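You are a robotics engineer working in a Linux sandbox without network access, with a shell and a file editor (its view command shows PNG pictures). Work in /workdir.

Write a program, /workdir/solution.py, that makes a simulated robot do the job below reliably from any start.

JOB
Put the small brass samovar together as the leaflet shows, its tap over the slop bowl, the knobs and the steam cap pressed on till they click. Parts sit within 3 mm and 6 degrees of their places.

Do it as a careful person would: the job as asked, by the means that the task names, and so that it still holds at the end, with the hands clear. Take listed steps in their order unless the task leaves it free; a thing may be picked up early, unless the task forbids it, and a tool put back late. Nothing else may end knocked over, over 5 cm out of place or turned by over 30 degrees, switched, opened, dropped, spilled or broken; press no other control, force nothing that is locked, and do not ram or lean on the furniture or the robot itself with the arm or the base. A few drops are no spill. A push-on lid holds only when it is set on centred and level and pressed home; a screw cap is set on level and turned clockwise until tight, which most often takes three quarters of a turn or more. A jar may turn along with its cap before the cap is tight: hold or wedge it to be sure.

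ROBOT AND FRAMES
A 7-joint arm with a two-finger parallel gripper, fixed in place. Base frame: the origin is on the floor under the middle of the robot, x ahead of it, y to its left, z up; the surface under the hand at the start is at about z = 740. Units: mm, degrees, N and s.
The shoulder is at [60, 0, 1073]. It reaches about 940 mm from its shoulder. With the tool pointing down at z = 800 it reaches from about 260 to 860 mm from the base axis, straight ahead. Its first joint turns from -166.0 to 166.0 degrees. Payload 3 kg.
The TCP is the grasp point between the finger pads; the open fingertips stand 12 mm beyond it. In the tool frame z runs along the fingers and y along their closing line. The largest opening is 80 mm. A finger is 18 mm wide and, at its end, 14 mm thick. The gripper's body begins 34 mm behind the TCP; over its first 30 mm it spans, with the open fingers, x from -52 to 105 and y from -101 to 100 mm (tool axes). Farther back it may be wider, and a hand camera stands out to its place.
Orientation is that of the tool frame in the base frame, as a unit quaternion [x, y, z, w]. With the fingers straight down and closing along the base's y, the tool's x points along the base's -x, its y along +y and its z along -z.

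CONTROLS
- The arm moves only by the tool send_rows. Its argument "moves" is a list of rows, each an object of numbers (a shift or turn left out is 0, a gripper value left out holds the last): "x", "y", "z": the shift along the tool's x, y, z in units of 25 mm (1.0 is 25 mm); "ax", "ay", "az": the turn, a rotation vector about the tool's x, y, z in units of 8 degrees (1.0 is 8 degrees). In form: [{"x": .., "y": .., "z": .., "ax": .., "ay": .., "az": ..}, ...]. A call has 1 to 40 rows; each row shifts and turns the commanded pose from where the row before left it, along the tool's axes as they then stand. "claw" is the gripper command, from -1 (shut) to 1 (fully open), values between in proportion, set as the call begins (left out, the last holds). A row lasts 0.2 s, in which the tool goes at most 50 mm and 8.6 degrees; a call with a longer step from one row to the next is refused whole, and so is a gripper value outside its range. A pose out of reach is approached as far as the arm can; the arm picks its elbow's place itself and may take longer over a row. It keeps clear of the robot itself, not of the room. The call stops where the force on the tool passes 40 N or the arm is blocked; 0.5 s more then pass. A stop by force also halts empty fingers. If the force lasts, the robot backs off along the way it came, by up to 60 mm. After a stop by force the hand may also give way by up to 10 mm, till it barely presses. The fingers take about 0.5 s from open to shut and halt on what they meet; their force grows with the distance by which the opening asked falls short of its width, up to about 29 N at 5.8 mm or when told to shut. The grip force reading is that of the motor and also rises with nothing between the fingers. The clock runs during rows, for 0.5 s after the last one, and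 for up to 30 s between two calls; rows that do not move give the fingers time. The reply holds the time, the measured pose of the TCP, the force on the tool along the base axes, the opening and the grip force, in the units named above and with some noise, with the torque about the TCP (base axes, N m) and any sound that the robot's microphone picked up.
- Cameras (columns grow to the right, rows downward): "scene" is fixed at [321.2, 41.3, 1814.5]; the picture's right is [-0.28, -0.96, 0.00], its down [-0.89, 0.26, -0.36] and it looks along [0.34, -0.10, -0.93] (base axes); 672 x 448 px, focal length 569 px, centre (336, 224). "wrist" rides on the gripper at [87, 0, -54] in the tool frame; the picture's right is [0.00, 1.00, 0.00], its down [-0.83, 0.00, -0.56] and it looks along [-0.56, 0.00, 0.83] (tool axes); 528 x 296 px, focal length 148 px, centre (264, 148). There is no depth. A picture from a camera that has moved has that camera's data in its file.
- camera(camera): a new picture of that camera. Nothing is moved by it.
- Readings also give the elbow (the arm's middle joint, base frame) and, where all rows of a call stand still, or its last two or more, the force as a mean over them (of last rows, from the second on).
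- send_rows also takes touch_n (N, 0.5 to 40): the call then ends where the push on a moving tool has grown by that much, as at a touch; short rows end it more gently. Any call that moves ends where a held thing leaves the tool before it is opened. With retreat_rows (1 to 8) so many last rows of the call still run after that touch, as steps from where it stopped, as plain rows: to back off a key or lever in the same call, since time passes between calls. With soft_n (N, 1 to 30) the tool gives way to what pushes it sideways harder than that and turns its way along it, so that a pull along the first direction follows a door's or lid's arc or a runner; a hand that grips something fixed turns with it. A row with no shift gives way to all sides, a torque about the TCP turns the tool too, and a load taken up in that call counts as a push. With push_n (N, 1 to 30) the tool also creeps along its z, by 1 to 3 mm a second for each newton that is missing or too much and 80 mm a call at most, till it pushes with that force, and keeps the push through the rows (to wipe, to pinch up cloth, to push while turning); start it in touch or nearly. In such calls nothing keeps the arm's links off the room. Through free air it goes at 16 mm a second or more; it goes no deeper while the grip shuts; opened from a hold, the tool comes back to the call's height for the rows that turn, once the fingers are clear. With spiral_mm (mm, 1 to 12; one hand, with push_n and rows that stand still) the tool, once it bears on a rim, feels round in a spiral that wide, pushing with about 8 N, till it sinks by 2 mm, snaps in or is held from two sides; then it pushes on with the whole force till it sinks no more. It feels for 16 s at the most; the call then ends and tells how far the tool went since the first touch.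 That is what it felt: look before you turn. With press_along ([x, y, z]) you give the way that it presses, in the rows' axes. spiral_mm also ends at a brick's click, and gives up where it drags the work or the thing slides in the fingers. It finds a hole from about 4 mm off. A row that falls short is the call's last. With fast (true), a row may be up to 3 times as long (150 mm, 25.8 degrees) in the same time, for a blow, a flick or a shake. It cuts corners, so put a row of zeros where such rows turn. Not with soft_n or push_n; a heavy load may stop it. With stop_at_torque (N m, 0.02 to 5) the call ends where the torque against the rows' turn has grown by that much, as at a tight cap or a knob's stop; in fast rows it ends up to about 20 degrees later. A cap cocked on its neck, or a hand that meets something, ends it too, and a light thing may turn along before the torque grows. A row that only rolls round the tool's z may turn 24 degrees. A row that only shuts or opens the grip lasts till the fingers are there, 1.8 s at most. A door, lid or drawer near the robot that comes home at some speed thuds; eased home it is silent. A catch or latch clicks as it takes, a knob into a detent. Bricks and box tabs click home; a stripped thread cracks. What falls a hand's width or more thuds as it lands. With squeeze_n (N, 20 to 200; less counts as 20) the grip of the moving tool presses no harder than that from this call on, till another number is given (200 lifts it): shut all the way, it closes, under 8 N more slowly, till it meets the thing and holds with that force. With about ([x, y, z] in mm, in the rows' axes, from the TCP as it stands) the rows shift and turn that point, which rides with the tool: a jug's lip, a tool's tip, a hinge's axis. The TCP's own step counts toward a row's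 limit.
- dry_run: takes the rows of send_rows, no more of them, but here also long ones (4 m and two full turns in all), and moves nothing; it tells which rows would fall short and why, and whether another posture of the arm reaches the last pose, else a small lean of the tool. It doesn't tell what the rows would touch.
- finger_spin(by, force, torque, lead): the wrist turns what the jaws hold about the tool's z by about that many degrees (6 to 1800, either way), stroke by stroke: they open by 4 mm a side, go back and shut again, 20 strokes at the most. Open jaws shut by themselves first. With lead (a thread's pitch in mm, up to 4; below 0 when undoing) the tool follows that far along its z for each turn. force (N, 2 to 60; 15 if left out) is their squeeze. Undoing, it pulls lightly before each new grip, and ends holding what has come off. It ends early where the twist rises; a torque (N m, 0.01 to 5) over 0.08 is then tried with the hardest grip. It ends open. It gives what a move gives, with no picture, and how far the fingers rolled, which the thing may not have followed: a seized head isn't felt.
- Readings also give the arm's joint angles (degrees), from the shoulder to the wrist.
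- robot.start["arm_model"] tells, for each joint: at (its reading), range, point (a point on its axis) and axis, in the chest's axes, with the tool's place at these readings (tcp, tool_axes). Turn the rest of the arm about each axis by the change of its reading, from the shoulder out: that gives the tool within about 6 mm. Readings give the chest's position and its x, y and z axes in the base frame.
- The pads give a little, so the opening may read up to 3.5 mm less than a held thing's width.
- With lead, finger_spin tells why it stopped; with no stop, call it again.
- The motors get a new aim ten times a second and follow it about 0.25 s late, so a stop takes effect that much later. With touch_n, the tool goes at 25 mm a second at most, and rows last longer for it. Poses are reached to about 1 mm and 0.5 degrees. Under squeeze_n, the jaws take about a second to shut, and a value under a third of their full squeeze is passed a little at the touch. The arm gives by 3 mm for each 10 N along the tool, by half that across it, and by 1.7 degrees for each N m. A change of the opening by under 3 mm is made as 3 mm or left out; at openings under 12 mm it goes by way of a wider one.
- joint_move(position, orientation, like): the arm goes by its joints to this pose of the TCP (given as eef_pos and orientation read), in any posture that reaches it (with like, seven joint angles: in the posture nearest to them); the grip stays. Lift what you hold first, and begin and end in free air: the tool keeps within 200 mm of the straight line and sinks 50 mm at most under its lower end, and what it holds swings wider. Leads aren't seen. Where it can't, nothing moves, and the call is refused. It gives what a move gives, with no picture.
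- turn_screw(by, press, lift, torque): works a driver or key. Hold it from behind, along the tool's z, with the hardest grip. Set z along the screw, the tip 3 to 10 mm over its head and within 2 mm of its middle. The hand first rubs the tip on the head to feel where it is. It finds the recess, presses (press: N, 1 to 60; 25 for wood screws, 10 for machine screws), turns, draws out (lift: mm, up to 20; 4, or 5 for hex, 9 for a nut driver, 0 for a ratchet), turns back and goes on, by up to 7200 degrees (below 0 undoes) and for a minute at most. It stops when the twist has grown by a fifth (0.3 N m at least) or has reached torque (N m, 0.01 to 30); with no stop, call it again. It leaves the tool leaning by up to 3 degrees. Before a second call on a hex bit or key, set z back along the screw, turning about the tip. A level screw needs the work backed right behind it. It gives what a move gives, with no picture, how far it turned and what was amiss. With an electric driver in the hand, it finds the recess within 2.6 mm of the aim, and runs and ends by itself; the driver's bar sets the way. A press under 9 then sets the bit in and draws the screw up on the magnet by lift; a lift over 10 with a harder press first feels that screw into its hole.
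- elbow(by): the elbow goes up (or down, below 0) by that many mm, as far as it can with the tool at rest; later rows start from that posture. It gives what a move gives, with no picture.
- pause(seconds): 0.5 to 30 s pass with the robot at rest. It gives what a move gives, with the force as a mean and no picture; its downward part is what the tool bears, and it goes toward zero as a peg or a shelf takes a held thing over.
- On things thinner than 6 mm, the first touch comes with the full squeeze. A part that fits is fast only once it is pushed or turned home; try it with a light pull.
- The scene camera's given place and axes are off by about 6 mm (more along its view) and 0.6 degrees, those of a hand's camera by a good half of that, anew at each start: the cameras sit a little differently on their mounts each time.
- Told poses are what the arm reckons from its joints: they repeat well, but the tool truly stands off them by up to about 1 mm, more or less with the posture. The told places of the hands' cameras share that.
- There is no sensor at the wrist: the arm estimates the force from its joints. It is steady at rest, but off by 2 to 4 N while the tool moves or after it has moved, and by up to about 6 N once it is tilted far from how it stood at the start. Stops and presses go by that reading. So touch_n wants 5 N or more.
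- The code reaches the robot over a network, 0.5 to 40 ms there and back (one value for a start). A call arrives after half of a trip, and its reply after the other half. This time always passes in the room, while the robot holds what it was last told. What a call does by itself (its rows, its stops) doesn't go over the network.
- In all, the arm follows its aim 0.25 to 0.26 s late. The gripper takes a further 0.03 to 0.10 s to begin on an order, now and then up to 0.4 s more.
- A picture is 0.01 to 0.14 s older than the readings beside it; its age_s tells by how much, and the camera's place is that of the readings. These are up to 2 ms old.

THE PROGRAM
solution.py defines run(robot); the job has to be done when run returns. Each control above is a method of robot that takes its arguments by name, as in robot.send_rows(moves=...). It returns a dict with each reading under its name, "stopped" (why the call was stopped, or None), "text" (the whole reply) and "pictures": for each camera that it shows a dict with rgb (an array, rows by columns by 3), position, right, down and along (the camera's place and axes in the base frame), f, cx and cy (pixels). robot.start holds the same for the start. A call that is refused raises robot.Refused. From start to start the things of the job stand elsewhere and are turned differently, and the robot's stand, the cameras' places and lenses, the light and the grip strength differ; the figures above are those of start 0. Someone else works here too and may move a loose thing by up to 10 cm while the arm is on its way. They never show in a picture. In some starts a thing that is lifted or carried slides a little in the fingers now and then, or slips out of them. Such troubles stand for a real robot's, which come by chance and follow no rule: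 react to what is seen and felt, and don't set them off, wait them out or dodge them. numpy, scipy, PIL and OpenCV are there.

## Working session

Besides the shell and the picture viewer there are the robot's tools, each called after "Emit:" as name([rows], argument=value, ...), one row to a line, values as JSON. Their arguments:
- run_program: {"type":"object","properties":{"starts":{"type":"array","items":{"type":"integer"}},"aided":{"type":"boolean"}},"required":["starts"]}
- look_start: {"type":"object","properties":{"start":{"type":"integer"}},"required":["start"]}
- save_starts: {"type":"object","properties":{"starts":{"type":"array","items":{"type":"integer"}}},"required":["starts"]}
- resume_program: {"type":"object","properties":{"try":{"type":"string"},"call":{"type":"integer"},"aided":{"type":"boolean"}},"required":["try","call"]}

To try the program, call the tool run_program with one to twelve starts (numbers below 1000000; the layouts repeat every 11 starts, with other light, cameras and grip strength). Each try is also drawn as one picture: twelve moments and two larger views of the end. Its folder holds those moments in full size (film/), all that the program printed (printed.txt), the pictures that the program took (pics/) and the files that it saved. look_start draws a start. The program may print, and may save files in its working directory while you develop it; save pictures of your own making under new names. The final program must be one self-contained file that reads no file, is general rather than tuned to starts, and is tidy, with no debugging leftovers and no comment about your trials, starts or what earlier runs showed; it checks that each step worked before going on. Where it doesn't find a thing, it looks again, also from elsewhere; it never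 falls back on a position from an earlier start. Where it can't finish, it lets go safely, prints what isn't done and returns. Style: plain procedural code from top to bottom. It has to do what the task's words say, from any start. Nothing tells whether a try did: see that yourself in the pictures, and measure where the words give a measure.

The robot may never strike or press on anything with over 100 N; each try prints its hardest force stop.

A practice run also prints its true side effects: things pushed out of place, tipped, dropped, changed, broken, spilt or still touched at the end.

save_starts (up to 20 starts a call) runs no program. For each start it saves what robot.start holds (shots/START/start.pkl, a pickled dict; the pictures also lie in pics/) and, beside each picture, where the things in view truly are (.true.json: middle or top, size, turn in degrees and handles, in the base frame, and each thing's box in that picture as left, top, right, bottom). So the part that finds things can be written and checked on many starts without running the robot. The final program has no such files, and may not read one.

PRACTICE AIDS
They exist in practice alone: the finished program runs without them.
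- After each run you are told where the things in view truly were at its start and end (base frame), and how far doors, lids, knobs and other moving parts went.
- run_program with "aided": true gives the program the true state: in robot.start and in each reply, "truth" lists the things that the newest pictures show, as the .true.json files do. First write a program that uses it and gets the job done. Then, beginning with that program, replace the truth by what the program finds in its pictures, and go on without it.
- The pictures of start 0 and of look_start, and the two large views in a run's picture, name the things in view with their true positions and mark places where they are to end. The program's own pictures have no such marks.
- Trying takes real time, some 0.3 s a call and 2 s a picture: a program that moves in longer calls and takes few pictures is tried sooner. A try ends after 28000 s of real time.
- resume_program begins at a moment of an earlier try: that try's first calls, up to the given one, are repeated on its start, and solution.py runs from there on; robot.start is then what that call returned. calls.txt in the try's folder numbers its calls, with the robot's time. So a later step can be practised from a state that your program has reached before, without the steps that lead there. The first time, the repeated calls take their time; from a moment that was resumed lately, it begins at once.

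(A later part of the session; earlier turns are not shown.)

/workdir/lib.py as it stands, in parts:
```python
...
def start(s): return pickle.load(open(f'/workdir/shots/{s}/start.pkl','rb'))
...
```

View /workdir/pics/a.png

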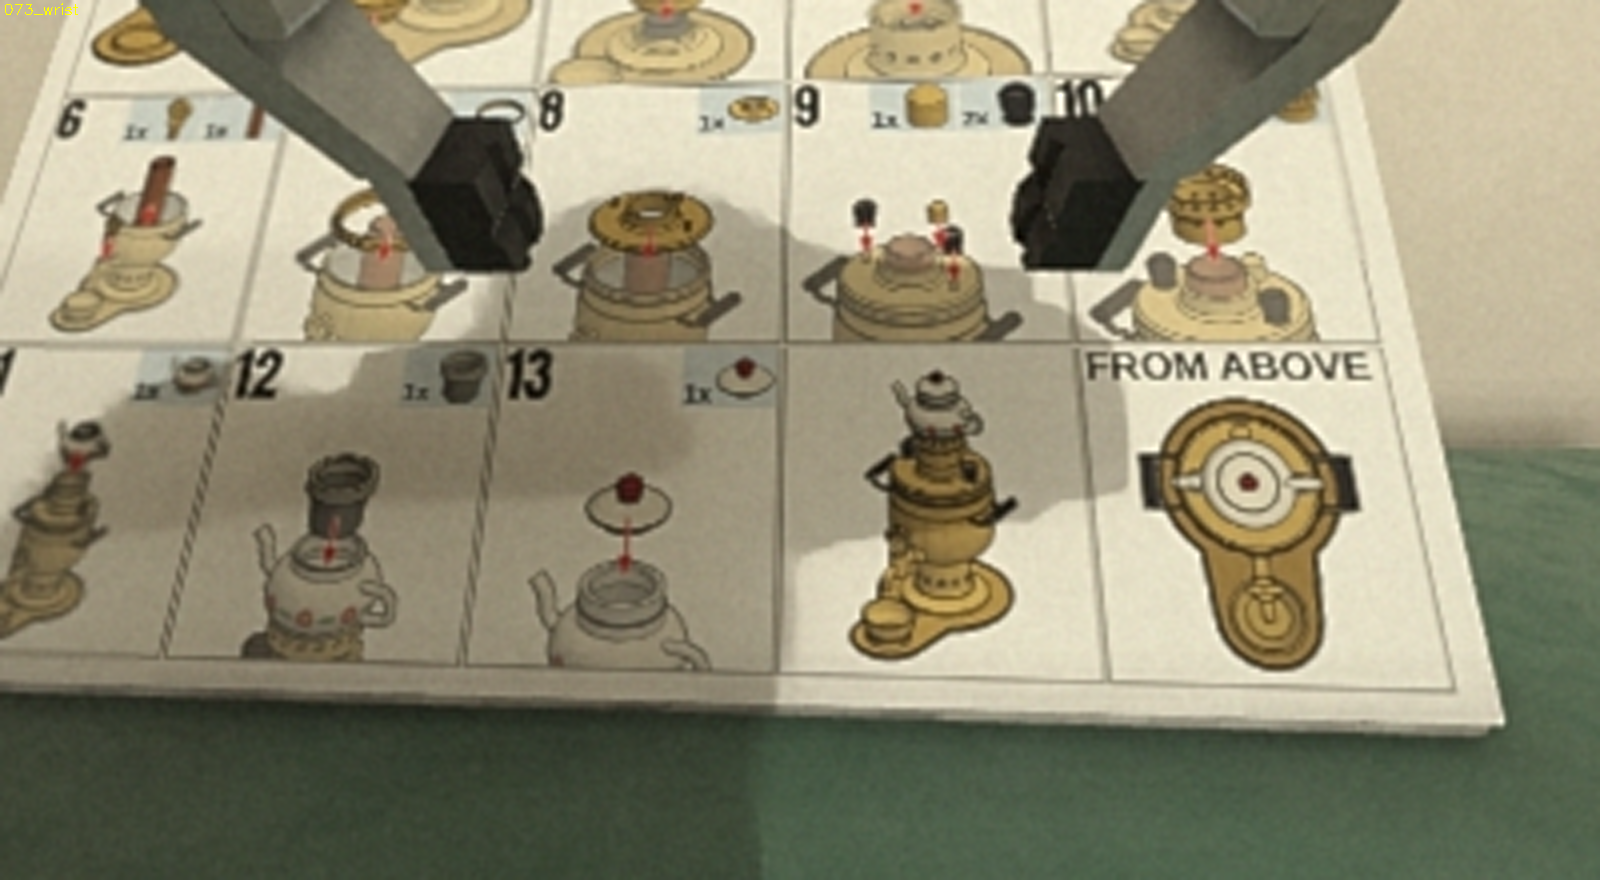

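View /workdir/pics/b.png

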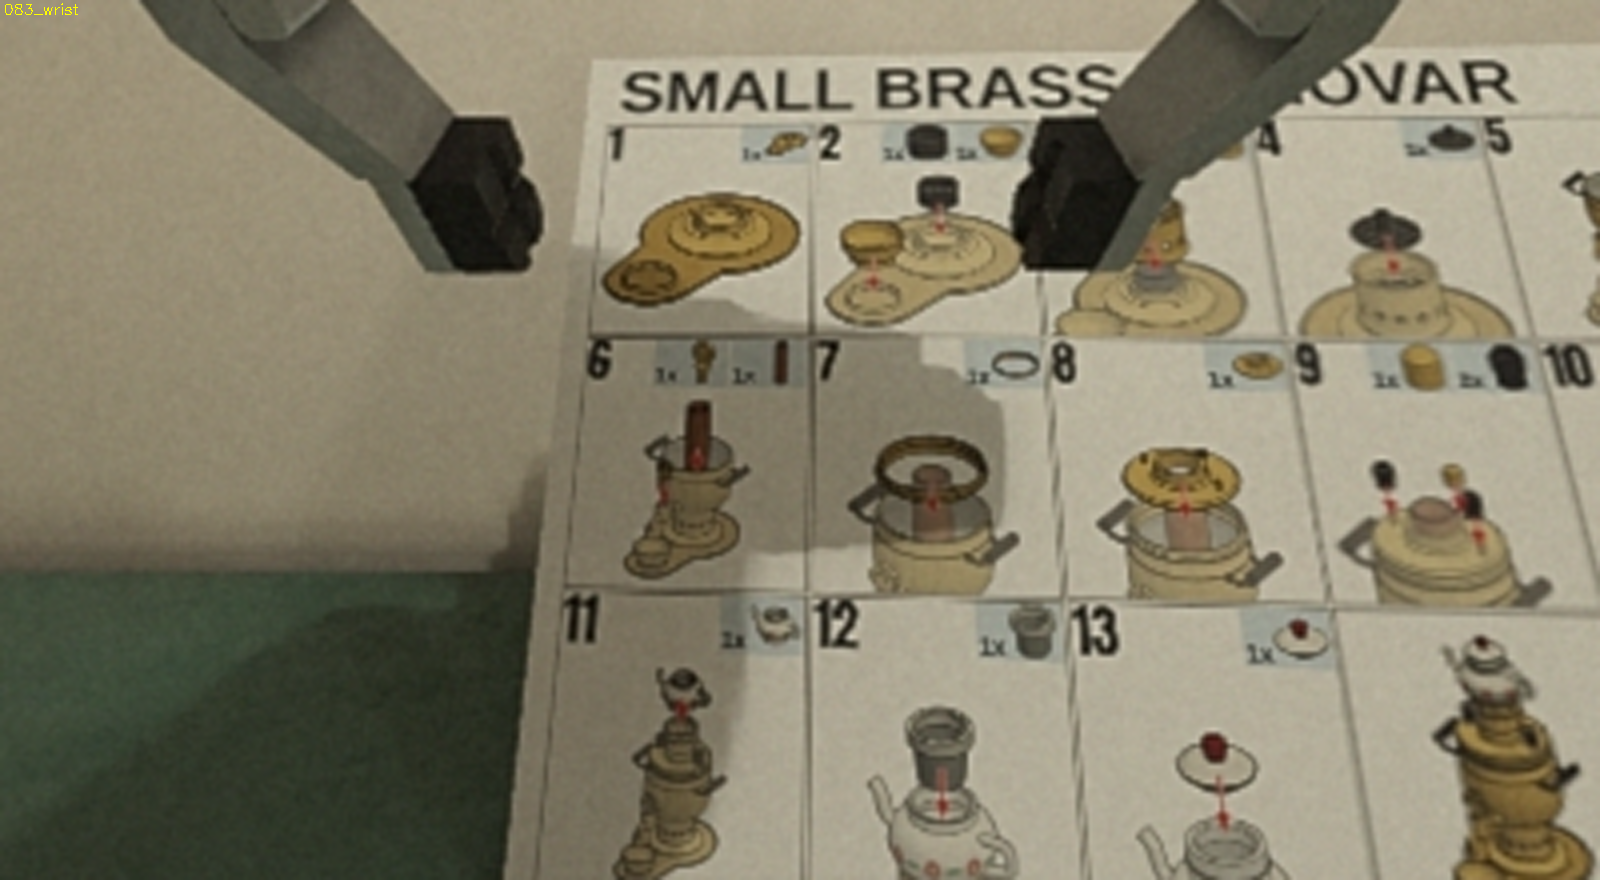

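```bash
cd /workdir; cat > base0.py <<'E'
import numpy as np, cv2, pickle, time
from scipy.spatial.transform import Rotation as Rot
DOWN = Rot.from_quat([0,1,0,0])
S = {}
def ori(yaw=0, pitch=0):
    return Rot.from_euler('z', yaw, degrees=True)*Rot.from_euler('y', -pitch, degrees=True)*DOWN
def note(r,sync=True):
    S['r']=r; S['m']=np.array(r['eef_pos'],float); S['mR']=Rot.from_quat(r['orientation'])
    if sync: S['p']=S['m']; S['R']=S['mR']
    return r
def rows_to(p0,R0,p1,R1,step=45,turn=8):
    rv=(R0.inv()*R1).as_rotvec(degrees=True)
    n=int(max(1,np.ceil(np.linalg.norm(p1-p0)/step),np.ceil(np.linalg.norm(rv)/turn)))
    out=[];R=R0
    for i in range(n):
        d=R.inv().apply((p1-p0)/n)/25; a=rv/n/8
        out.append(dict(x=d[0],y=d[1],z=d[2],ax=a[0],ay=a[1],az=a[2]))
        R=R*Rot.from_rotvec(rv/n,degrees=True)
    return [{k:float(v) for k,v in r.items()} for r in out]
def go(robot,p,R=None,step=45,**kw):
    R=S['R'] if R is None else R; p=np.array(p,float)
    rows=rows_to(S['p'],S['R'],p,R,step)
    for i in range(0,len(rows),40):
        r=note(robot.send_rows(moves=rows[i:i+40],**kw))
    if not r['stopped'] and np.linalg.norm(S['m']-p)<3: S['p']=p; S['R']=R
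    print('go',np.round(p,1),'->',r['eef_pos'],'ang',round((R.inv()*S['mR']).magnitude()*57.3,2),r['stopped'],'F',r['force'],'w',r['grip_width'],r['finger_force'],'t',r['time'])
    return r
def claw(robot,w,**kw):
    r=note(robot.send_rows(moves=[{'x':0}]*2,claw=max(-1,min(1,w/40-1)),**kw),False)
    print('claw',w,'->',r['grip_width'],r['finger_force'],r['eef_pos'],r['force'],r['stopped']); return r
def jm(robot,p,R,like=None):
    kw={} if like is None else {'like':like}
    r=note(robot.joint_move(position=[float(x) for x in p],orientation=[float(x) for x in R.as_quat()],**kw))
    print('jm',np.round(p,1),'->',r['eef_pos'],r['stopped'],r['grip_width'],[l for l in r['text'].split('\n') if 'joint angles' in l]); return r
LOG=[]
def pic(robot,cam,tag):
    r=robot.camera(camera=cam); p=dict(r['pictures'][cam]); p.update(tag=tag,cam=cam,tcp=S['m'],quat=S['mR'].as_quat(),truth=r.get('truth'),width=S['r']['grip_width'])
    LOG.append(p); pickle.dump(LOG,open('log.pkl','wb')); return p
CAM=np.array([87,0,-54.]); LOOK=np.array([-0.5628,0,0.8267])
def truth(r,name):
    t=r['truth']; t=t['things'] if isinstance(t,dict) else t
    return [x for x in t if x['name']==name]
E
cat base0.py > solution.py; cat >> solution.py <<'E'
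def run(robot):
    note(robot.start); print(robot.start.keys())
    sc=robot.start['pictures']['scene']
    L=np.array(sc['along']); C=np.array(sc['position']); D=np.array(sc['down'])
    A=Rot.from_matrix(np.array([L,np.cross(-D,L),-D]).T)
    for n,z,w in [('slop bowl',762,78),('ash cup',757,55),('draught collar',779,78),('fire grate',761,30),('fire tube',868,60),('tap key',790,45),('samovar crown',776,78),('flowered teapot',795,70),('leaf sieve',777,65),('china lid',768,35),('lid knob',759,40),('cap',754,40),('rim ring',757,30),('brass lid',765,70)]:
        print('==',n)
        if n=='cap': c=np.array([543.5,-303,748.]); ty=-90
        else: t=truth(robot.start,n)[0]; c=np.array(t['centre']); ty=t['yaw']
        yaw=np.degrees(np.arctan2(c[1],c[0]-60)); pitch=0
        if n=='tap key': yaw=ty+90
        if n=='flowered teapot': yaw=ty+180
        if n=='rim ring':
            yaw=-45; pitch=0; c[:2]+=51*np.array([np.cos(np.radians(yaw-90)),np.sin(np.radians(yaw-90))])
        if n=='brass lid': pitch=27
        R=ori(yaw,pitch)
        up=np.array([c[0],c[1],930.]) if n!='fire tube' else np.array([c[0],c[1],960.])
        if n=='brass lid': up[2]=870
        go(robot,[S['p'][0],S['p'][1],960]); go(robot,up,R,claw=w/40-1)
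        go(robot,[c[0],c[1],z+25],R); pic(robot,'wrist',n+' pre')
        go(robot,[c[0],c[1],z],R,step=5,touch_n=10); gp=S['p'].copy()
        claw(robot,0); pic(robot,'wrist',n+' grip')
        go(robot,[c[0],c[1],z+40],R,step=10);go(robot,up,R); pic(robot,'wrist',n+' held')
        go(robot,[550,0,1100],ori())
        like=[float(x) for x in [l for l in S['r']['text'].split('\n') if 'joint angles' in l][0].split('[')[1].strip(']').split(',')]
        d={'fire tube':300,'flowered teapot':230,'rim ring':260,'brass lid':230}.get(n,160)
        off={'fire tube':60,'flowered teapot':25}.get(n,10)
        try:
            B=A*Rot.from_euler('y',pitch,degrees=True)
            jm(robot,C+L*d+D*off,B); pic(robot,'scene',n+' side')
            go(robot,C+L*(d+off),B*Rot.from_euler('y',-55,degrees=True)); pic(robot,'scene',n+' under')
            if n in('tap key','flowered teapot','brass lid'):
                go(robot,C+L*d+D*off,B*Rot.from_euler('z',-60 if pitch==0 else -30,degrees=True)); pic(robot,'scene',n+' side2')
            jm(robot,[550,0,1100],ori(),like)
        except robot.Refused as e: print('refused',e)
        go(robot,[(550+up[0])/2,up[1]/2,1050],R);go(robot,up,R); go(robot,gp+[0,0,45],R); go(robot,gp,R,step=5,touch_n=8)
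        claw(robot,w); go(robot,up,R)
        if n=='brass lid': go(robot,[700,-200,950],ori())
E
```

```text
(no output)
```

Emit:
run_program(starts=[0], aided=true)

```text
start 0: the program ran to its end; ended at 307 s after 257 calls; force stops 1, the hardest at 40 N; side effects: none; picture: runs/005_start0/film.png
truly, at the start (base frame, mm): samovar stand middle [755.0, 3.0, 753.0], turned -100.0 degrees; slop bowl middle [536.0, 48.0, 753.0], turned -57.0 degrees; ash cup middle [545.0, 226.0, 751.0], turned -72.0 degrees; draught collar middle [677.0, 235.0, 762.0], turned -79.0 degrees; fire grate middle [575.0, 393.0, 751.0], turned -100.0 degrees; samovar body middle [835.0, 233.0, 788.0], turned -100.0 degrees; fire tube middle [698.0, 310.0, 808.0], turned -92.0 degrees; tap key middle [549.0, -101.0, 772.0], turned -86.0 degrees; rim ring middle [857.0, -187.0, 748.0], turned -91.0 degrees; brass lid middle [838.0, -335.0, 753.0], turned -65.0 degrees; samovar crown middle [737.0, -151.0, 760.0], turned -89.0 degrees; flowered teapot middle [688.0, -262.0, 768.0], turned -85.0 degrees; leaf sieve middle [717.0, -369.0, 760.0], turned -85.0 degrees; china lid middle [557.0, -360.0, 754.0], turned -92.0 degrees; lid knob middle [648.0, -146.0, 751.0], turned -59.0 degrees; lid knob middle [470.0, -189.0, 751.0], turned -96.0 degrees
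truly, at the end (base frame, mm): samovar stand middle [755.0, 3.0, 753.0], turned -100.0 degrees; slop bowl middle [535.0, 48.0, 753.0], turned -56.0 degrees; ash cup middle [545.0, 226.0, 751.0], turned -73.0 degrees; draught collar middle [594.0, 43.0, 769.0], turned -169.0 degrees; fire grate middle [603.0, 467.0, 752.0], turned -103.0 degrees; samovar body middle [835.0, 233.0, 788.0], turned -100.0 degrees; fire tube middle [699.0, 310.0, 808.0], turned -92.0 degrees; tap key middle [550.0, -100.0, 772.0], turned -86.0 degrees; rim ring middle [856.0, -186.0, 748.0], turned -90.0 degrees; brass lid middle [842.0, -328.0, 753.0], turned -66.0 degrees; samovar crown middle [737.0, -149.0, 760.0], turned -90.0 degrees; flowered teapot middle [686.0, -263.0, 768.0], turned -85.0 degrees; leaf sieve middle [717.0, -369.0, 760.0], turned -85.0 degrees; china lid middle [557.0, -360.0, 754.0], turned -92.0 degrees; lid knob middle [648.0, -145.0, 751.0], turned -59.0 degrees; key block middle [549.0, -101.0, 753.0], turned -86.0 degrees
5 29.4 [820.6, -222.5, 756.2] [1.7, -0.5, 0.1] None
go [ 820.9 -223.1  797. ] -> [820.0, -222.4, 796.0] ang 0.08 None F [1.0, 0.2, -1.6] w 8.5 29.6 t 270.4
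go [ 820.9 -223.1  930. ] -> [820.5, -222.6, 928.5] ang 0.14 None F [1.0, -0.3, -0.1] w 8.5 28.9 t 271.6
go [ 550.    0. 1100.] -> [549.1, -0.7, 1100.0] ang 0.36 None F [1.9, -0.7, -0.2] w 8.5 29.4 t 274.1
refused it found no way there; nothing moved
go [ 685.5 -111.5 1050. ] -> [684.7, -111.4, 1050.1] ang 0.4 None F [1.5, 1.0, -1.0] w 8.5 29.2 t 276.6
go [ 820.9 -223.1  930. ] -> [820.0, -222.2, 930.1] ang 0.46 None F [2.5, 0.4, -0.2] w 8.5 28.6 t 278.3
go [ 820.9 -223.1  802. ] -> [820.5, -222.2, 804.4] ang 0.51 None F [2.5, 0.0, 0.2] w 8.5 28.9 t 279.4
go [ 820.9 -223.1  757. ] -> [819.7, -222.1, 757.3] ang 0.48 None F [2.4, 1.0, 0.3] w 8.5 29.0 t 281.8
claw 30 -> 30.3 0.0 [819.7, -222.1, 757.4] [2.3, 0.9, 1.4] None
go [ 820.9 -223.1  930. ] -> [819.8, -221.8, 929.4] ang 0.39 None F [1.6, 1.0, -0.2] w 30.3 0.1 t 284.2
== brass lid
go [ 820.9 -223.1  960. ] -> [819.2, -223.1, 959.6] ang 0.39 None F [1.8, 1.1, 0.2] w 30.3 0.1 t 284.9
go [ 838. -335.  870.] -> [836.5, -334.2, 870.8] ang 0.37 None F [0.8, 0.2, 0.8] w 70.3 0.1 t 286.5
go [ 838. -335.  790.] -> [837.1, -333.2, 790.0] ang 0.37 None F [1.8, 0.8, 1.7] w 70.3 0.0 t 287.6
go [ 838. -335.  765.] -> [837.4, -333.4, 766.0] ang 0.28 None F [0.7, 0.2, 5.7] w 70.3 0.1 t 289.1
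claw 0 -> 47.0 28.9 [836.8, -333.3, 766.1] [1.4, -0.7, 5.4] None
go [ 838. -335.  805.] -> [836.5, -333.2, 803.5] ang 0.28 None F [1.5, -0.6, -0.3] w 47.0 29.2 t 291.5
go [ 838. -335.  870.] -> [836.6, -333.8, 869.2] ang 0.35 None F [0.4, -0.7, -0.8] w 47.0 29.1 t 292.4
go [ 550.    0. 1100.] -> [548.2, -0.5, 1100.5] ang 0.43 None F [0.8, -1.1, -1.2] w 47.0 29.1 t 295.4
refused it found no way there; nothing moved
go [ 694.  -167.5 1050. ] -> [692.9, -167.5, 1049.7] ang 0.55 None F [1.4, -0.2, 1.2] w 47.0 29.3 t 297.2
go [ 838. -335.  870.] -> [836.6, -333.4, 868.4] ang 0.32 None F [0.5, 0.7, -0.4] w 47.0 29.4 t 299.3
go [ 838. -335.  810.] -> [837.9, -332.4, 809.8] ang 0.37 None F [1.1, -0.2, -0.1] w 47.0 28.3 t 300.3
go [ 838. -335.  765.] -> [838.1, -333.1, 766.0] ang 0.17 None F [1.3, 1.1, 5.6] w 47.0 29.1 t 302.6
claw 70 -> 69.9 0.1 [837.1, -333.3, 765.9] [1.4, 0.2, 6.9] None
go [ 838. -335.  870.] -> [837.5, -333.0, 868.3] ang 0.25 None F [0.7, -1.1, 2.2] w 69.9 0.1 t 304.8
go [ 700. -200.  950.] -> [699.2, -198.2, 948.7] ang 0.47 None F [2.4, 1.1, 1.5] w 69.9 0.1 t 307.1
```

```bash
cd /workdir; cut -c1-150 runs/005_start0/printed.txt | head -150; ls runs/005_start0
```

```text
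dict_keys(['stopped', 'text', 'time', 'eef_pos', 'orientation', 'force', 'wrist_torque', 'grip_width', 'finger_force', 'joint angles', 'elbow', 'chest
== slop bowl
go [ 353.3 -238.7  960. ] -> [352.8, -238.8, 960.6] ang 0.0 None F [1.4, 0.2, 1.3] w 79.9 0.1 t 1.1
go [536.  48. 930.] -> [535.5, 47.1, 929.8] ang 0.16 None F [0.9, 1.2, -0.4] w 79.9 0.1 t 4.0
go [536.  48. 787.] -> [535.9, 47.7, 786.4] ang 0.26 None F [1.9, 0.0, 1.5] w 79.9 0.0 t 6.0
go [536.  48. 762.] -> [535.7, 48.0, 761.9] ang 0.26 None F [3.4, -1.6, 1.1] w 79.9 0.0 t 7.5
claw 0 -> 56.6 28.3 [535.8, 47.9, 761.9] [2.8, -1.6, 0.8] None
go [536.  48. 802.] -> [535.3, 48.1, 801.9] ang 0.16 None F [2.9, -0.8, -1.0] w 56.6 29.3 t 10.5
go [536.  48. 930.] -> [535.1, 48.2, 929.8] ang 0.12 None F [1.6, -0.8, -1.0] w 56.6 28.7 t 11.6
go [ 550.    0. 1100.] -> [549.5, -0.1, 1100.2] ang 0.2 None F [0.9, 0.1, -1.7] w 56.6 28.6 t 12.9
refused it found no way there; nothing moved
go [ 543.   24. 1050.] -> [542.9, 23.7, 1049.3] ang 0.29 None F [2.3, 0.1, 0.7] w 56.6 28.7 t 13.8
go [536.  48. 930.] -> [535.6, 48.1, 930.2] ang 0.29 None F [2.0, 0.2, 0.8] w 56.6 29.0 t 14.9
go [536.  48. 807.] -> [536.4, 48.1, 806.6] ang 0.29 None F [1.5, 0.9, 1.3] w 56.6 28.8 t 16.0
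go [536.  48. 762.] -> [536.3, 47.7, 761.9] ang 0.29 None F [0.8, 1.2, 1.3] w 56.6 28.7 t 18.3
claw 78 -> 78.4 0.1 [536.3, 47.7, 761.8] [0.7, 1.2, 2.0] None
go [536.  48. 930.] -> [535.6, 48.1, 929.2] ang 0.29 None F [1.2, 0.8, -0.6] w 78.4 0.0 t 20.7
== ash cup
go [536.  48. 960.] -> [535.2, 47.6, 960.3] ang 0.29 None F [2.5, 0.8, -0.5] w 78.4 0.0 t 21.4
go [545. 226. 930.] -> [544.8, 226.3, 930.2] ang 0.3 None F [1.3, -0.4, 0.8] w 55.5 0.0 t 23.1
go [545. 226. 782.] -> [544.8, 226.0, 780.9] ang 0.3 None F [0.7, 0.3, 1.3] w 55.5 0.0 t 24.6
go [545. 226. 757.] -> [545.0, 225.9, 756.8] ang 0.3 None F [1.7, 0.6, 1.5] w 55.5 0.1 t 26.1
claw 0 -> 35.1 28.6 [545.0, 225.9, 756.8] [1.7, 0.7, 1.7] None
go [545. 226. 797.] -> [544.8, 225.7, 796.6] ang 0.24 None F [1.1, 0.8, -1.6] w 35.1 29.2 t 28.6
go [545. 226. 930.] -> [544.7, 225.6, 929.4] ang 0.3 None F [0.8, 0.8, -1.2] w 35.1 28.7 t 29.7
go [ 550.    0. 1100.] -> [549.7, -0.5, 1100.0] ang 0.32 None F [1.4, 1.1, -0.9] w 35.1 29.2 t 31.7
refused it found no way there; nothing moved
go [ 547.5  113.  1050. ] -> [546.9, 113.4, 1050.0] ang 0.4 None F [1.6, -1.1, 0.7] w 35.1 28.8 t 33.0
go [545. 226. 930.] -> [544.3, 226.4, 929.8] ang 0.27 None F [0.7, 0.3, -0.1] w 35.1 29.7 t 34.3
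go [545. 226. 802.] -> [544.9, 226.6, 801.8] ang 0.38 None F [1.0, 0.3, 0.7] w 35.1 28.8 t 35.5
go [545. 226. 757.] -> [544.7, 225.8, 756.9] ang 0.18 None F [1.4, 1.0, 1.4] w 35.1 29.1 t 37.8
claw 55 -> 55.1 0.0 [544.7, 225.8, 756.9] [1.4, 1.4, 1.9] None
go [545. 226. 930.] -> [544.7, 225.9, 929.5] ang 0.27 None F [3.0, 0.0, 0.0] w 55.1 0.1 t 40.2
== draught collar
go [545. 226. 960.] -> [544.0, 225.8, 959.3] ang 0.24 None F [1.5, 0.8, 0.4] w 55.1 0.3 t 40.9
go [677. 235. 930.] -> [676.7, 235.6, 929.5] ang 0.26 None F [1.3, 0.2, 0.1] w 78.1 0.1 t 42.2
go [677. 235. 804.] -> [677.5, 235.8, 804.3] ang 0.21 None F [1.3, 0.6, 1.4] w 78.1 0.0 t 43.3
go [677. 235. 779.] -> [676.9, 235.1, 778.1] ang 0.26 None F [1.3, 0.9, 2.0] w 78.1 0.0 t 44.8
claw 0 -> 58.1 28.9 [677.0, 235.3, 778.5] [0.9, -0.4, 1.2] None
go [677. 235. 819.] -> [677.3, 234.9, 818.2] ang 0.21 None F [1.8, 0.0, -1.7] w 58.1 28.9 t 47.7
go [677. 235. 930.] -> [676.4, 235.2, 929.2] ang 0.29 None F [1.7, 1.4, -0.4] w 58.1 29.4 t 48.8
go [ 550.    0. 1100.] -> [549.8, 0.3, 1099.5] ang 0.16 None F [1.3, 0.6, -1.6] w 58.1 28.7 t 51.1
refused it found no way there; nothing moved
go [ 613.5  117.5 1050. ] -> [613.5, 119.0, 1049.2] ang 0.16 None F [0.2, 0.9, 0.0] w 58.1 29.3 t 52.4
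go [677. 235. 930.] -> [674.2, 231.0, 934.1] ang 0.16 stopped in row 4: the held thing left the tool; the commanded pose is now the measured one F [1.
go [677. 235. 824.] -> [677.2, 234.9, 825.3] ang 0.16 None F [2.0, 0.9, 1.5] w 0.0 21.4 t 54.9
go [677. 235. 779.] -> [677.1, 235.0, 779.0] ang 0.11 None F [1.7, 0.6, 2.2] w 0.0 21.8 t 57.2
claw 78 -> 78.1 0.0 [677.1, 235.0, 779.1] [1.9, 0.7, 2.2] None
go [677. 235. 930.] -> [676.2, 234.6, 930.5] ang 0.11 None F [2.7, 1.3, 0.0] w 78.1 0.1 t 59.8
== fire grate
go [677. 235. 960.] -> [677.2, 234.9, 960.3] ang 0.16 None F [1.8, 0.0, 1.1] w 78.1 0.0 t 60.7
go [575. 393. 930.] -> [574.7, 393.2, 930.0] ang 0.38 None F [2.0, -0.3, 0.3] w 30.0 0.1 t 62.2
go [575. 393. 786.] -> [574.9, 392.8, 787.0] ang 0.25 None F [0.8, -0.2, -0.1] w 30.0 0.1 t 63.5
go [575. 393. 761.] -> [574.6, 392.8, 761.4] ang 0.25 None F [1.7, 0.2, 1.3] w 30.0 0.1 t 65.0
claw 0 -> 11.1 29.5 [574.7, 392.7, 761.2] [1.9, 0.3, 1.0] None
go [575. 393. 801.] -> [574.4, 392.8, 799.4] ang 0.25 stopped in row 4: the held thing left the tool; the commanded pose is now the measured one F [2.
go [575. 393. 930.] -> [574.6, 392.6, 929.5] ang 0.36 None F [1.5, 1.1, 0.0] w 0.0 21.8 t 68.5
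go [ 550.    0. 1100.] -> [550.8, 0.7, 1099.6] ang 0.36 None F [1.7, 0.4, 0.7] w 0.0 22.3 t 71.8
jm [ 367.5   27.6 1661.6] -> [367.6, 27.6, 1662.0] None 0.0 ['joint angles: [-19.0, -43.1, 23.6, 95.2, 131.3, -26.4, -124.3]']
go [ 379.8   24.  1655.9] -> [367.4, 27.7, 1661.8] ang 54.02 None F [-0.4, -0.8, 7.7] w 0.0 22.6 t 77.7
jm [ 550    0 1100] -> [550.5, 0.1, 1099.6] None 0.0 ['joint angles: [-3.2, -11.1, 3.1, 126.8, 0.6, 64.2, -0.7]']
go [ 562.5  196.5 1050. ] -> [562.1, 197.4, 1050.5] ang 0.28 None F [2.1, -0.9, 1.4] w 0.0 22.7 t 83.9
go [575. 393. 930.] -> [575.0, 394.0, 931.1] ang 0.28 None F [0.6, 0.7, -0.5] w 0.0 22.4 t 85.6
go [575. 393. 806.] -> [576.2, 394.0, 807.2] ang 0.28 None F [0.8, 0.3, 1.2] w 0.0 22.0 t 86.7
go [575. 393. 761.] -> [575.3, 393.8, 762.2] ang 0.37 None F [1.5, -0.5, 1.3] w 0.0 22.2 t 89.0
claw 30 -> 30.0 0.1 [575.3, 393.7, 762.1] [1.5, -0.5, 1.1] None
go [575. 393. 930.] -> [575.7, 392.9, 930.5] ang 0.37 None F [1.4, 0.6, 0.3] w 30.0 0.1 t 91.4
== fire tube
go [575. 393. 960.] -> [575.5, 393.1, 960.6] ang 0.37 None F [1.4, 0.5, 0.7] w 30.0 0.1 t 92.1
go [698. 310. 960.] -> [697.9, 311.0, 961.5] ang 0.26 None F [1.4, 0.6, -0.8] w 59.9 0.1 t 94.2
go [698. 310. 893.] -> [698.1, 309.6, 893.8] ang 0.28 None F [0.7, 0.7, -0.8] w 59.9 0.0 t 95.8
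go [698. 310. 868.] -> [698.4, 309.8, 869.6] ang 0.26 None F [2.2, 0.4, 1.2] w 59.9 0.0 t 97.3
claw 0 -> 37.7 28.5 [698.4, 309.8, 869.7] [2.1, 0.0, 1.3] None
go [698. 310. 908.] -> [697.8, 309.5, 909.1] ang 0.26 None F [0.4, 1.1, -2.5] w 37.7 28.7 t 101.0
go [698. 310. 960.] -> [698.6, 309.2, 960.2] ang 0.28 None F [1.5, 1.0, -2.6] w 37.7 28.6 t 101.9
go [ 550.    0. 1100.] -> [549.0, 0.4, 1100.2] ang 0.23 None F [1.3, 0.7, 0.8] w 37.7 28.9 t 105.0
refused it found no way there; nothing moved
go [ 624.  155. 1050.] -> [623.9, 153.3, 1051.6] ang 0.45 None F [1.1, 0.5, -1.2] w 37.7 28.8 t 107.1
go [698. 310. 960.] -> [698.7, 308.8, 961.5] ang 0.49 None F [1.6, 0.6, -1.2] w 37.7 28.7 t 108.7
go [698. 310. 913.] -> [698.9, 309.9, 914.0] ang 0.49 None F [1.9, -0.2, -1.6] w 37.7 28.8 t 110.4
go [698. 310. 868.] -> [699.1, 309.8, 869.8] ang 0.49 None F [0.7, 0.4, 2.1] w 37.7 28.6 t 112.7
claw 60 -> 59.9 0.1 [699.0, 309.9, 868.9] [1.1, 0.3, 1.4] None
go [698. 310. 960.] -> [698.3, 309.4, 960.9] ang 0.37 None F [1.7, 1.5, 0.3] w 59.9 0.1 t 114.9
== tap key
go [698. 310. 960.] -> [698.5, 309.5, 961.3] ang 0.49 None F [1.4, 1.3, 0.5] w 59.9 0.1 t 115.6
go [ 549. -101.  930.] -> [548.0, -100.0, 930.5] ang 0.48 None F [1.3, 1.2, 0.4] w 44.8 0.0 t 118.8
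go [ 549. -101.  815.] -> [548.0, -100.6, 815.3] ang 0.48 None F [2.1, 2.5, 2.3] w 44.8 0.0 t 120.7
go [ 549. -101.  790.] -> [547.2, -100.8, 790.5] ang 0.48 None F [0.7, 2.0, 2.1] w 44.8 0.1 t 122.2
claw 0 -> 26.6 28.5 [547.3, -100.5, 790.7] [0.6, 1.7, 2.0] None
go [ 549. -101.  830.] -> [547.1, -100.8, 831.5] ang 0.48 None F [1.0, 0.9, -0.5] w 26.6 28.7 t 124.6
go [ 549. -101.  930.] -> [547.4, -100.9, 930.8] ang 0.52 None F [2.0, 0.6, -0.5] w 26.6 28.9 t 125.8
go [ 550.    0. 1100.] -> [548.7, -0.3, 1101.7] ang 0.34 None F [1.0, 0.2, 0.3] w 26.6 29.2 t 127.2
refused it found no way there; nothing moved
go [ 549.5  -50.5 1050. ] -> [548.8, -50.6, 1050.9] ang 0.37 None F [1.8, 0.9, 0.4] w 26.6 29.7 t 128.2
go [ 549. -101.  930.] -> [547.7, -101.3, 931.4] ang 0.46 None F [1.3, 1.4, 1.7] w 26.6 29.3 t 129.3
go [ 549. -101.  835.] -> [547.7, -100.6, 835.3] ang 0.52 None F [2.4, 0.2, 0.1] w 26.6 29.1 t 130.4
go [ 549. -101.  790.] -> [547.9, -100.2, 790.6] ang 0.42 None F [1.6, 0.2, 1.9] w 26.6 29.0 t 132.7
claw 45 -> 44.8 0.1 [547.8, -100.2, 790.6] [1.7, 0.3, 2.0] None
go [ 549. -101.  930.] -> [547.8, -100.7, 931.2] ang 0.4 None F [1.6, 0.9, 0.8] w 44.8 0.1 t 135.1
== samovar crown
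go [ 549. -101.  960.] -> [547.6, -100.7, 960.3] ang 0.4 None F [0.4, -0.4, 0.6] w 44.8 0.1 t 135.8
go [ 737. -151.  930.] -> [736.3, -152.2, 929.5] ang 0.46 None F [0.9, 0.2, 0.8] w 77.7 0.1 t 137.3
go [ 737. -151.  801.] -> [736.1, -151.1, 801.2] ang 0.35 None F [2.0, 0.5, -0.4] w 77.7 0.0 t 138.5
go [ 737. -151.  776.] -> [736.4, -151.3, 776.3] ang 0.35 None F [1.9, 0.3, 1.3] w 77.7 0.1 t 140.1
claw 0 -> 57.4 29.0 [736.4, -151.2, 776.3] [1.8, -0.6, 0.4] None
go [ 737. -151.  816.] -> [735.2, -151.4, 816.0] ang 0.35 None F [1.3, 0.8, -1.2] w 57.4 28.9 t 142.5
go [ 737. -151.  930.] -> [735.2, -151.3, 929.8] ang 0.49 None F [1.2, -0.4, -0.6] w 57.4 29.4 t 143.6
go [ 550.    0. 1100.] -> [549.3, 0.0, 1101.2] ang 0.26 None F [2.3, -0.6, 0.6] w 57.4 28.9 t 145.7
refused it found no way there; nothing moved
go [ 643.5  -75.5 1050. ] -> [642.2, -76.8, 1049.9] ang 0.23 None F [-0.1, 0.3, -0.5] w 57.4 29.0 t 146.9
go [ 737. -151.  930.] -> [736.2, -151.4, 930.2] ang 0.17 None F [0.7, 0.6, -0.2] w 57.4 28.9 t 148.2
go [ 737. -151.  821.] -> [735.5, -151.4, 820.7] ang 0.24 None F [1.9, 0.0, -0.7] w 57.4 28.6 t 149.5
go [ 737. -151.  776.] -> [735.3, -151.4, 776.5] ang 0.17 None F [1.0, 0.8, 1.0] w 57.4 28.5 t 151.8
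claw 78 -> 78.4 0.0 [735.2, -151.4, 776.5] [0.8, 0.8, 1.6] None
go [ 737. -151.  930.] -> [734.9, -151.4, 930.5] ang 0.13 None F [0.7, -0.8, -0.4] w 78.4 0.2 t 154.2
== flowered teapot
go [ 737. -151.  960.] -> [735.7, -151.5, 960.1] ang 0.24 None F [1.8, 0.0, 0.4] w 78.4 0.1 t 154.9
go [ 688. -262.  930.] -> [686.0, -262.8, 931.0] ang 0.41 None F [1.1, 2.4, 1.2] w 70.7 0.1 t 158.2
go [ 688. -262.  820.] -> [686.1, -262.3, 821.1] ang 0.41 None F [-0.1, 0.5, 1.6] w 70.7 0.2 t 159.3
go [ 688. -262.  795.] -> [686.0, -262.0, 795.7] ang 0.53 None F [0.5, 0.1, 2.3] w 70.7 0.0 t 160.8
claw 0 -> 47.0 29.3 [686.8, -262.1, 798.6] [1.4, 0.0, 5.8] None
go [ 688. -262.  835.] -> [685.6, -262.2, 835.1] ang 0.53 None F [1.2, 1.1, -2.2] w 47.0 29.2 t 163.3
go [ 688. -262.  930.] -> [686.2, -261.7, 931.0] ang 0.53 None F [1.1, 0.1, -1.6] w 47.0 29.1 t 164.4
go [ 550.    0. 1100.] -> [549.1, 0.1, 1101.8] ang 0.56 None F [2.6, 0.9, 0.0] w 47.0 28.8 t 167.3
refused it found no way there; nothing moved
go [ 619. -131. 1050.] -> [618.0, -131.2, 1051.2] ang 0.6 None F [1.1, 0.6, -0.6] w 47.0 28.7 t 170.2
go [ 688. -262.  930.] -> [686.4, -262.9, 931.0] ang 0.17 None F [2.1, 1.8, 0.3] w 47.0 29.0 t 171.7
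go [ 688. -262.  840.] -> [686.8, -262.7, 840.4] ang 0.34 None F [1.8, 0.4, 0.1] w 47.0 28.7 t 172.6
go [ 688. -262.  795.] -> [686.3, -262.4, 798.7] ang 0.34 stopped in row 9: the force on the tool passed its limit at 40 N (the readings are from afte
claw 70 -> 69.9 0.1 [686.3, -262.4, 798.7] [1.0, -0.3, 0.9] None
go [ 688. -262.  930.] -> [687.8, -261.8, 930.4] ang 0.34 None F [0.4, 1.5, 0.4] w 69.9 0.0 t 177.3
== leaf sieve
go [ 688. -262.  960.] -> [688.5, -261.8, 959.6] ang 0.34 None F [1.0, 0.8, 0.1] w 69.9 0.2 t 178.0
go [ 717. -369.  930.] -> [717.2, -368.9, 930.0] ang 0.28 None F [0.8, 1.6, 0.1] w 65.1 0.0 t 181.7
go [ 717. -369.  802.] -> [717.3, -369.1, 801.8] ang 0.21 None F [1.5, 0.5, 1.5] w 65.1 0.0 t 182.9
go [ 717. -369.  777.] -> [716.9, -369.6, 776.6] ang 0.21 None F [1.2, 0.4, 2.6] w 65.1 0.1 t 184.5
claw 0 -> 45.1 28.9 [717.1, -369.1, 776.7] [1.4, 0.3, 2.1] None
go [ 717. -369.  817.] -> [716.8, -369.3, 817.0] ang 0.21 None F [1.2, 0.9, -0.4] w 45.1 28.8 t 186.9
go [ 717. -369.  930.] -> [717.0, -369.4, 929.8] ang 0.35 None F [1.4, 0.8, 0.4] w 45.1 29.3 t 188.0
go [ 550.    0. 1100.] -> [549.5, -0.0, 1100.2] ang 0.32 None F [1.5, -1.3, 0.4] w 45.1 28.7 t 190.7
refused it found no way there; nothing moved
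go [ 633.5 -184.5 1050. ] -> [633.6, -183.6, 1050.5] ang 0.16 None F [1.5, 1.5, 0.7] w 45.1 29.3 t 192.9
go [ 717. -369.  930.] -> [716.5, -368.3, 929.3] ang 0.16 None F [1.6, 1.3, 0.1] w 45.1 29.7 t 194.8
go [ 717. -369.  822.] -> [717.1, -369.0, 821.7] ang 0.0 None F [1.2, 2.2, 0.8] w 45.1 28.9 t 196.6
go [ 717. -369.  777.] -> [717.4, -368.6, 776.9] ang 0.0 None F [0.9, 1.0, 2.6] w 45.1 29.4 t 198.9
claw 65 -> 65.1 0.0 [717.4, -368.6, 776.9] [0.8, 1.2, 2.7] None
go [ 717. -369.  930.] -> [717.3, -368.4, 929.9] ang 0.0 None F [0.9, 1.2, 0.2] w 65.1 0.1 t 201.3
== china lid
go [ 717. -369.  960.] -> [717.3, -368.9, 959.5] ang 0.16 None F [1.5, 0.5, 0.7] w 65.1 0.0 t 202.1
go [ 557. -360.  930.] -> [557.5, -360.1, 930.4] ang 0.32 None F [2.0, 0.6, 0.8] w 35.1 0.1 t 203.5
calls.txt
film
film.png
log.pkl
pics
printed.txt
solution.py
```

View /workdir/runs/005_start0/film.png

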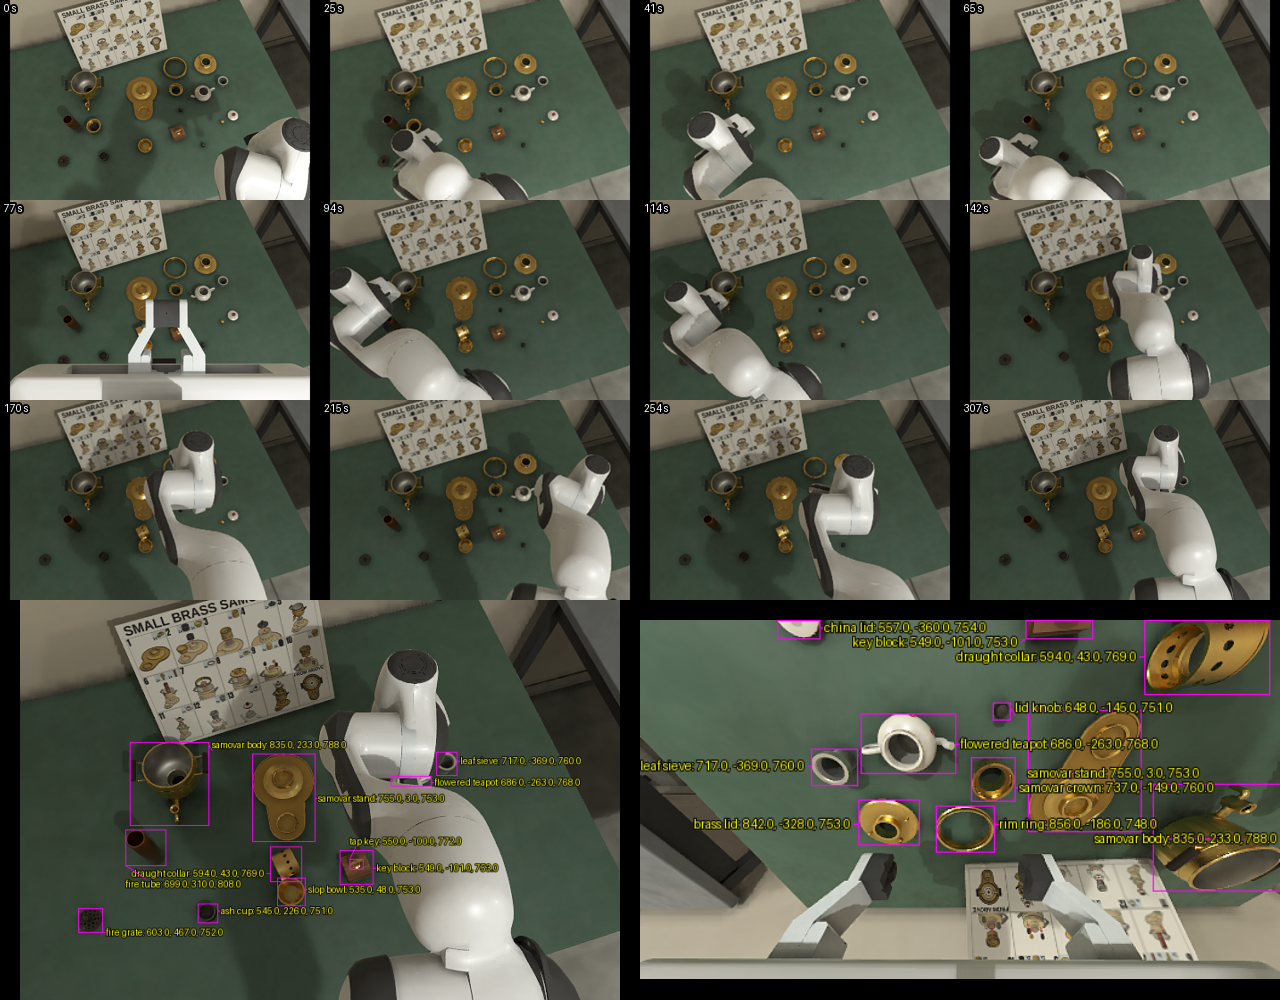

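```bash
cd /workdir; grep -n -B3 -A3 "left the tool" runs/005_start0/printed.txt | cut -c1-260;  cut -c1-150 runs/005_start0/printed.txt | sed -n 150,215p | grep -v refused| grep -E "==|claw 0|stopped|550\. "; cat > ml.py <<'E'
import sys,cv2,numpy as np,pickle,re
# usage: ml.py run regex scale cols crop [out]
L=pickle.load(open(f'{sys.argv[1]}/log.pkl','rb')); sc=float(sys.argv[3]); cols=int(sys.argv[4]); crop=[int(x) for x in sys.argv[5].split(',')]
ims=[]
for i,p in enumerate(L):
    if not re.search(sys.argv[2],f"{i}:{p['tag']}"): continue
    im=np.array(p['rgb'])[crop[1]:crop[3],crop[0]:crop[2],::-1]
    if p['cam']=='wrist': im=im[::-1,::-1]
    im=(255*(im/255.)**0.75).astype(np.uint8)
    im=cv2.resize(im,None,fx=sc,fy=sc,interpolation=cv2.INTER_CUBIC)
    cv2.putText(im,f"{i}:{p['tag']}",(3,14),0,.5,(0,255,255),1); ims.append(im)
while len(ims)%cols: ims.append(ims[0]*0)
cv2.imwrite(sys.argv[6] if len(sys.argv)>6 else 'pics/a.png',np.vstack([np.hstack(ims[i:i+cols]) for i in range(0,len(ims),cols)]))
E
python3 ml.py runs/005_start0 held 2 5 184,100,344,280; python3 ml.py runs/005_start0 'grate side' 2 1 0,0,672,448 pics/b.png
```

```text
42-go [ 550.    0. 1100.] -> [549.8, 0.3, 1099.5] ang 0.16 None F [1.3, 0.6, -1.6] w 58.1 28.7 t 51.1
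43-refused it found no way there; nothing moved
44-go [ 613.5  117.5 1050. ] -> [613.5, 119.0, 1049.2] ang 0.16 None F [0.2, 0.9, 0.0] w 58.1 29.3 t 52.4
45:go [677. 235. 930.] -> [674.2, 231.0, 934.1] ang 0.16 stopped in row 4: the held thing left the tool; the commanded pose is now the measured one F [1.8, 0.7, 1.4] w 0.0 22.0 t 53.8
46-go [677. 235. 824.] -> [677.2, 234.9, 825.3] ang 0.16 None F [2.0, 0.9, 1.5] w 0.0 21.4 t 54.9
47-go [677. 235. 779.] -> [677.1, 235.0, 779.0] ang 0.11 None F [1.7, 0.6, 2.2] w 0.0 21.8 t 57.2
48-claw 78 -> 78.1 0.0 [677.1, 235.0, 779.1] [1.9, 0.7, 2.2] None
--
53-go [575. 393. 786.] -> [574.9, 392.8, 787.0] ang 0.25 None F [0.8, -0.2, -0.1] w 30.0 0.1 t 63.5
54-go [575. 393. 761.] -> [574.6, 392.8, 761.4] ang 0.25 None F [1.7, 0.2, 1.3] w 30.0 0.1 t 65.0
55-claw 0 -> 11.1 29.5 [574.7, 392.7, 761.2] [1.9, 0.3, 1.0] None
56:go [575. 393. 801.] -> [574.4, 392.8, 799.4] ang 0.25 stopped in row 4: the held thing left the tool; the commanded pose is now the measured one F [2.7, 0.8, 0.5] w 0.0 21.8 t 67.4
57-go [575. 393. 930.] -> [574.6, 392.6, 929.5] ang 0.36 None F [1.5, 1.1, 0.0] w 0.0 21.8 t 68.5
58-go [ 550.    0. 1100.] -> [550.8, 0.7, 1099.6] ang 0.36 None F [1.7, 0.4, 0.7] w 0.0 22.3 t 71.8
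59-jm [ 367.5   27.6 1661.6] -> [367.6, 27.6, 1662.0] None 0.0 ['joint angles: [-19.0, -43.1, 23.6, 95.2, 131.3, -26.4, -124.3]']
claw 0 -> 14.1 28.9 [557.7, -360.3, 768.3] [2.5, 1.9, 1.9] None
go [ 550.    0. 1100.] -> [550.9, 0.7, 1100.7] ang 0.2 None F [1.4, 0.5, 0.4] w 14.1 28.6 t 212.2
go [ 557. -360.  768.] -> [557.1, -360.6, 772.1] ang 0.24 stopped in row 9: the force on the tool changed by as much as was asked; the commanded pose 
== lid knob
claw 0 -> 17.4 28.4 [648.2, -144.9, 760.1] [2.0, 1.0, 1.6] None
go [ 550.    0. 1100.] -> [548.6, 0.0, 1101.9] ang 0.26 None F [3.1, 0.0, -1.0] w 17.4 29.8 t 231.8
== cap
claw 0 -> 15.2 29.0 [543.7, -302.6, 752.9] [1.5, 1.8, 1.9] None
go [ 550.    0. 1100.] -> [549.3, -0.7, 1101.2] ang 0.26 None F [1.5, -0.8, -0.9] w 15.2 28.4 t 251.9
== rim ring
claw 0 -> 8.5 29.4 [820.6, -222.5, 756.2] [1.7, -0.5, 0.1] None
go [ 550.    0. 1100.] -> [549.1, -0.7, 1100.0] ang 0.36 None F [1.9, -0.7, -0.2] w 8.5 29.4 t 274.1
== brass lid
```

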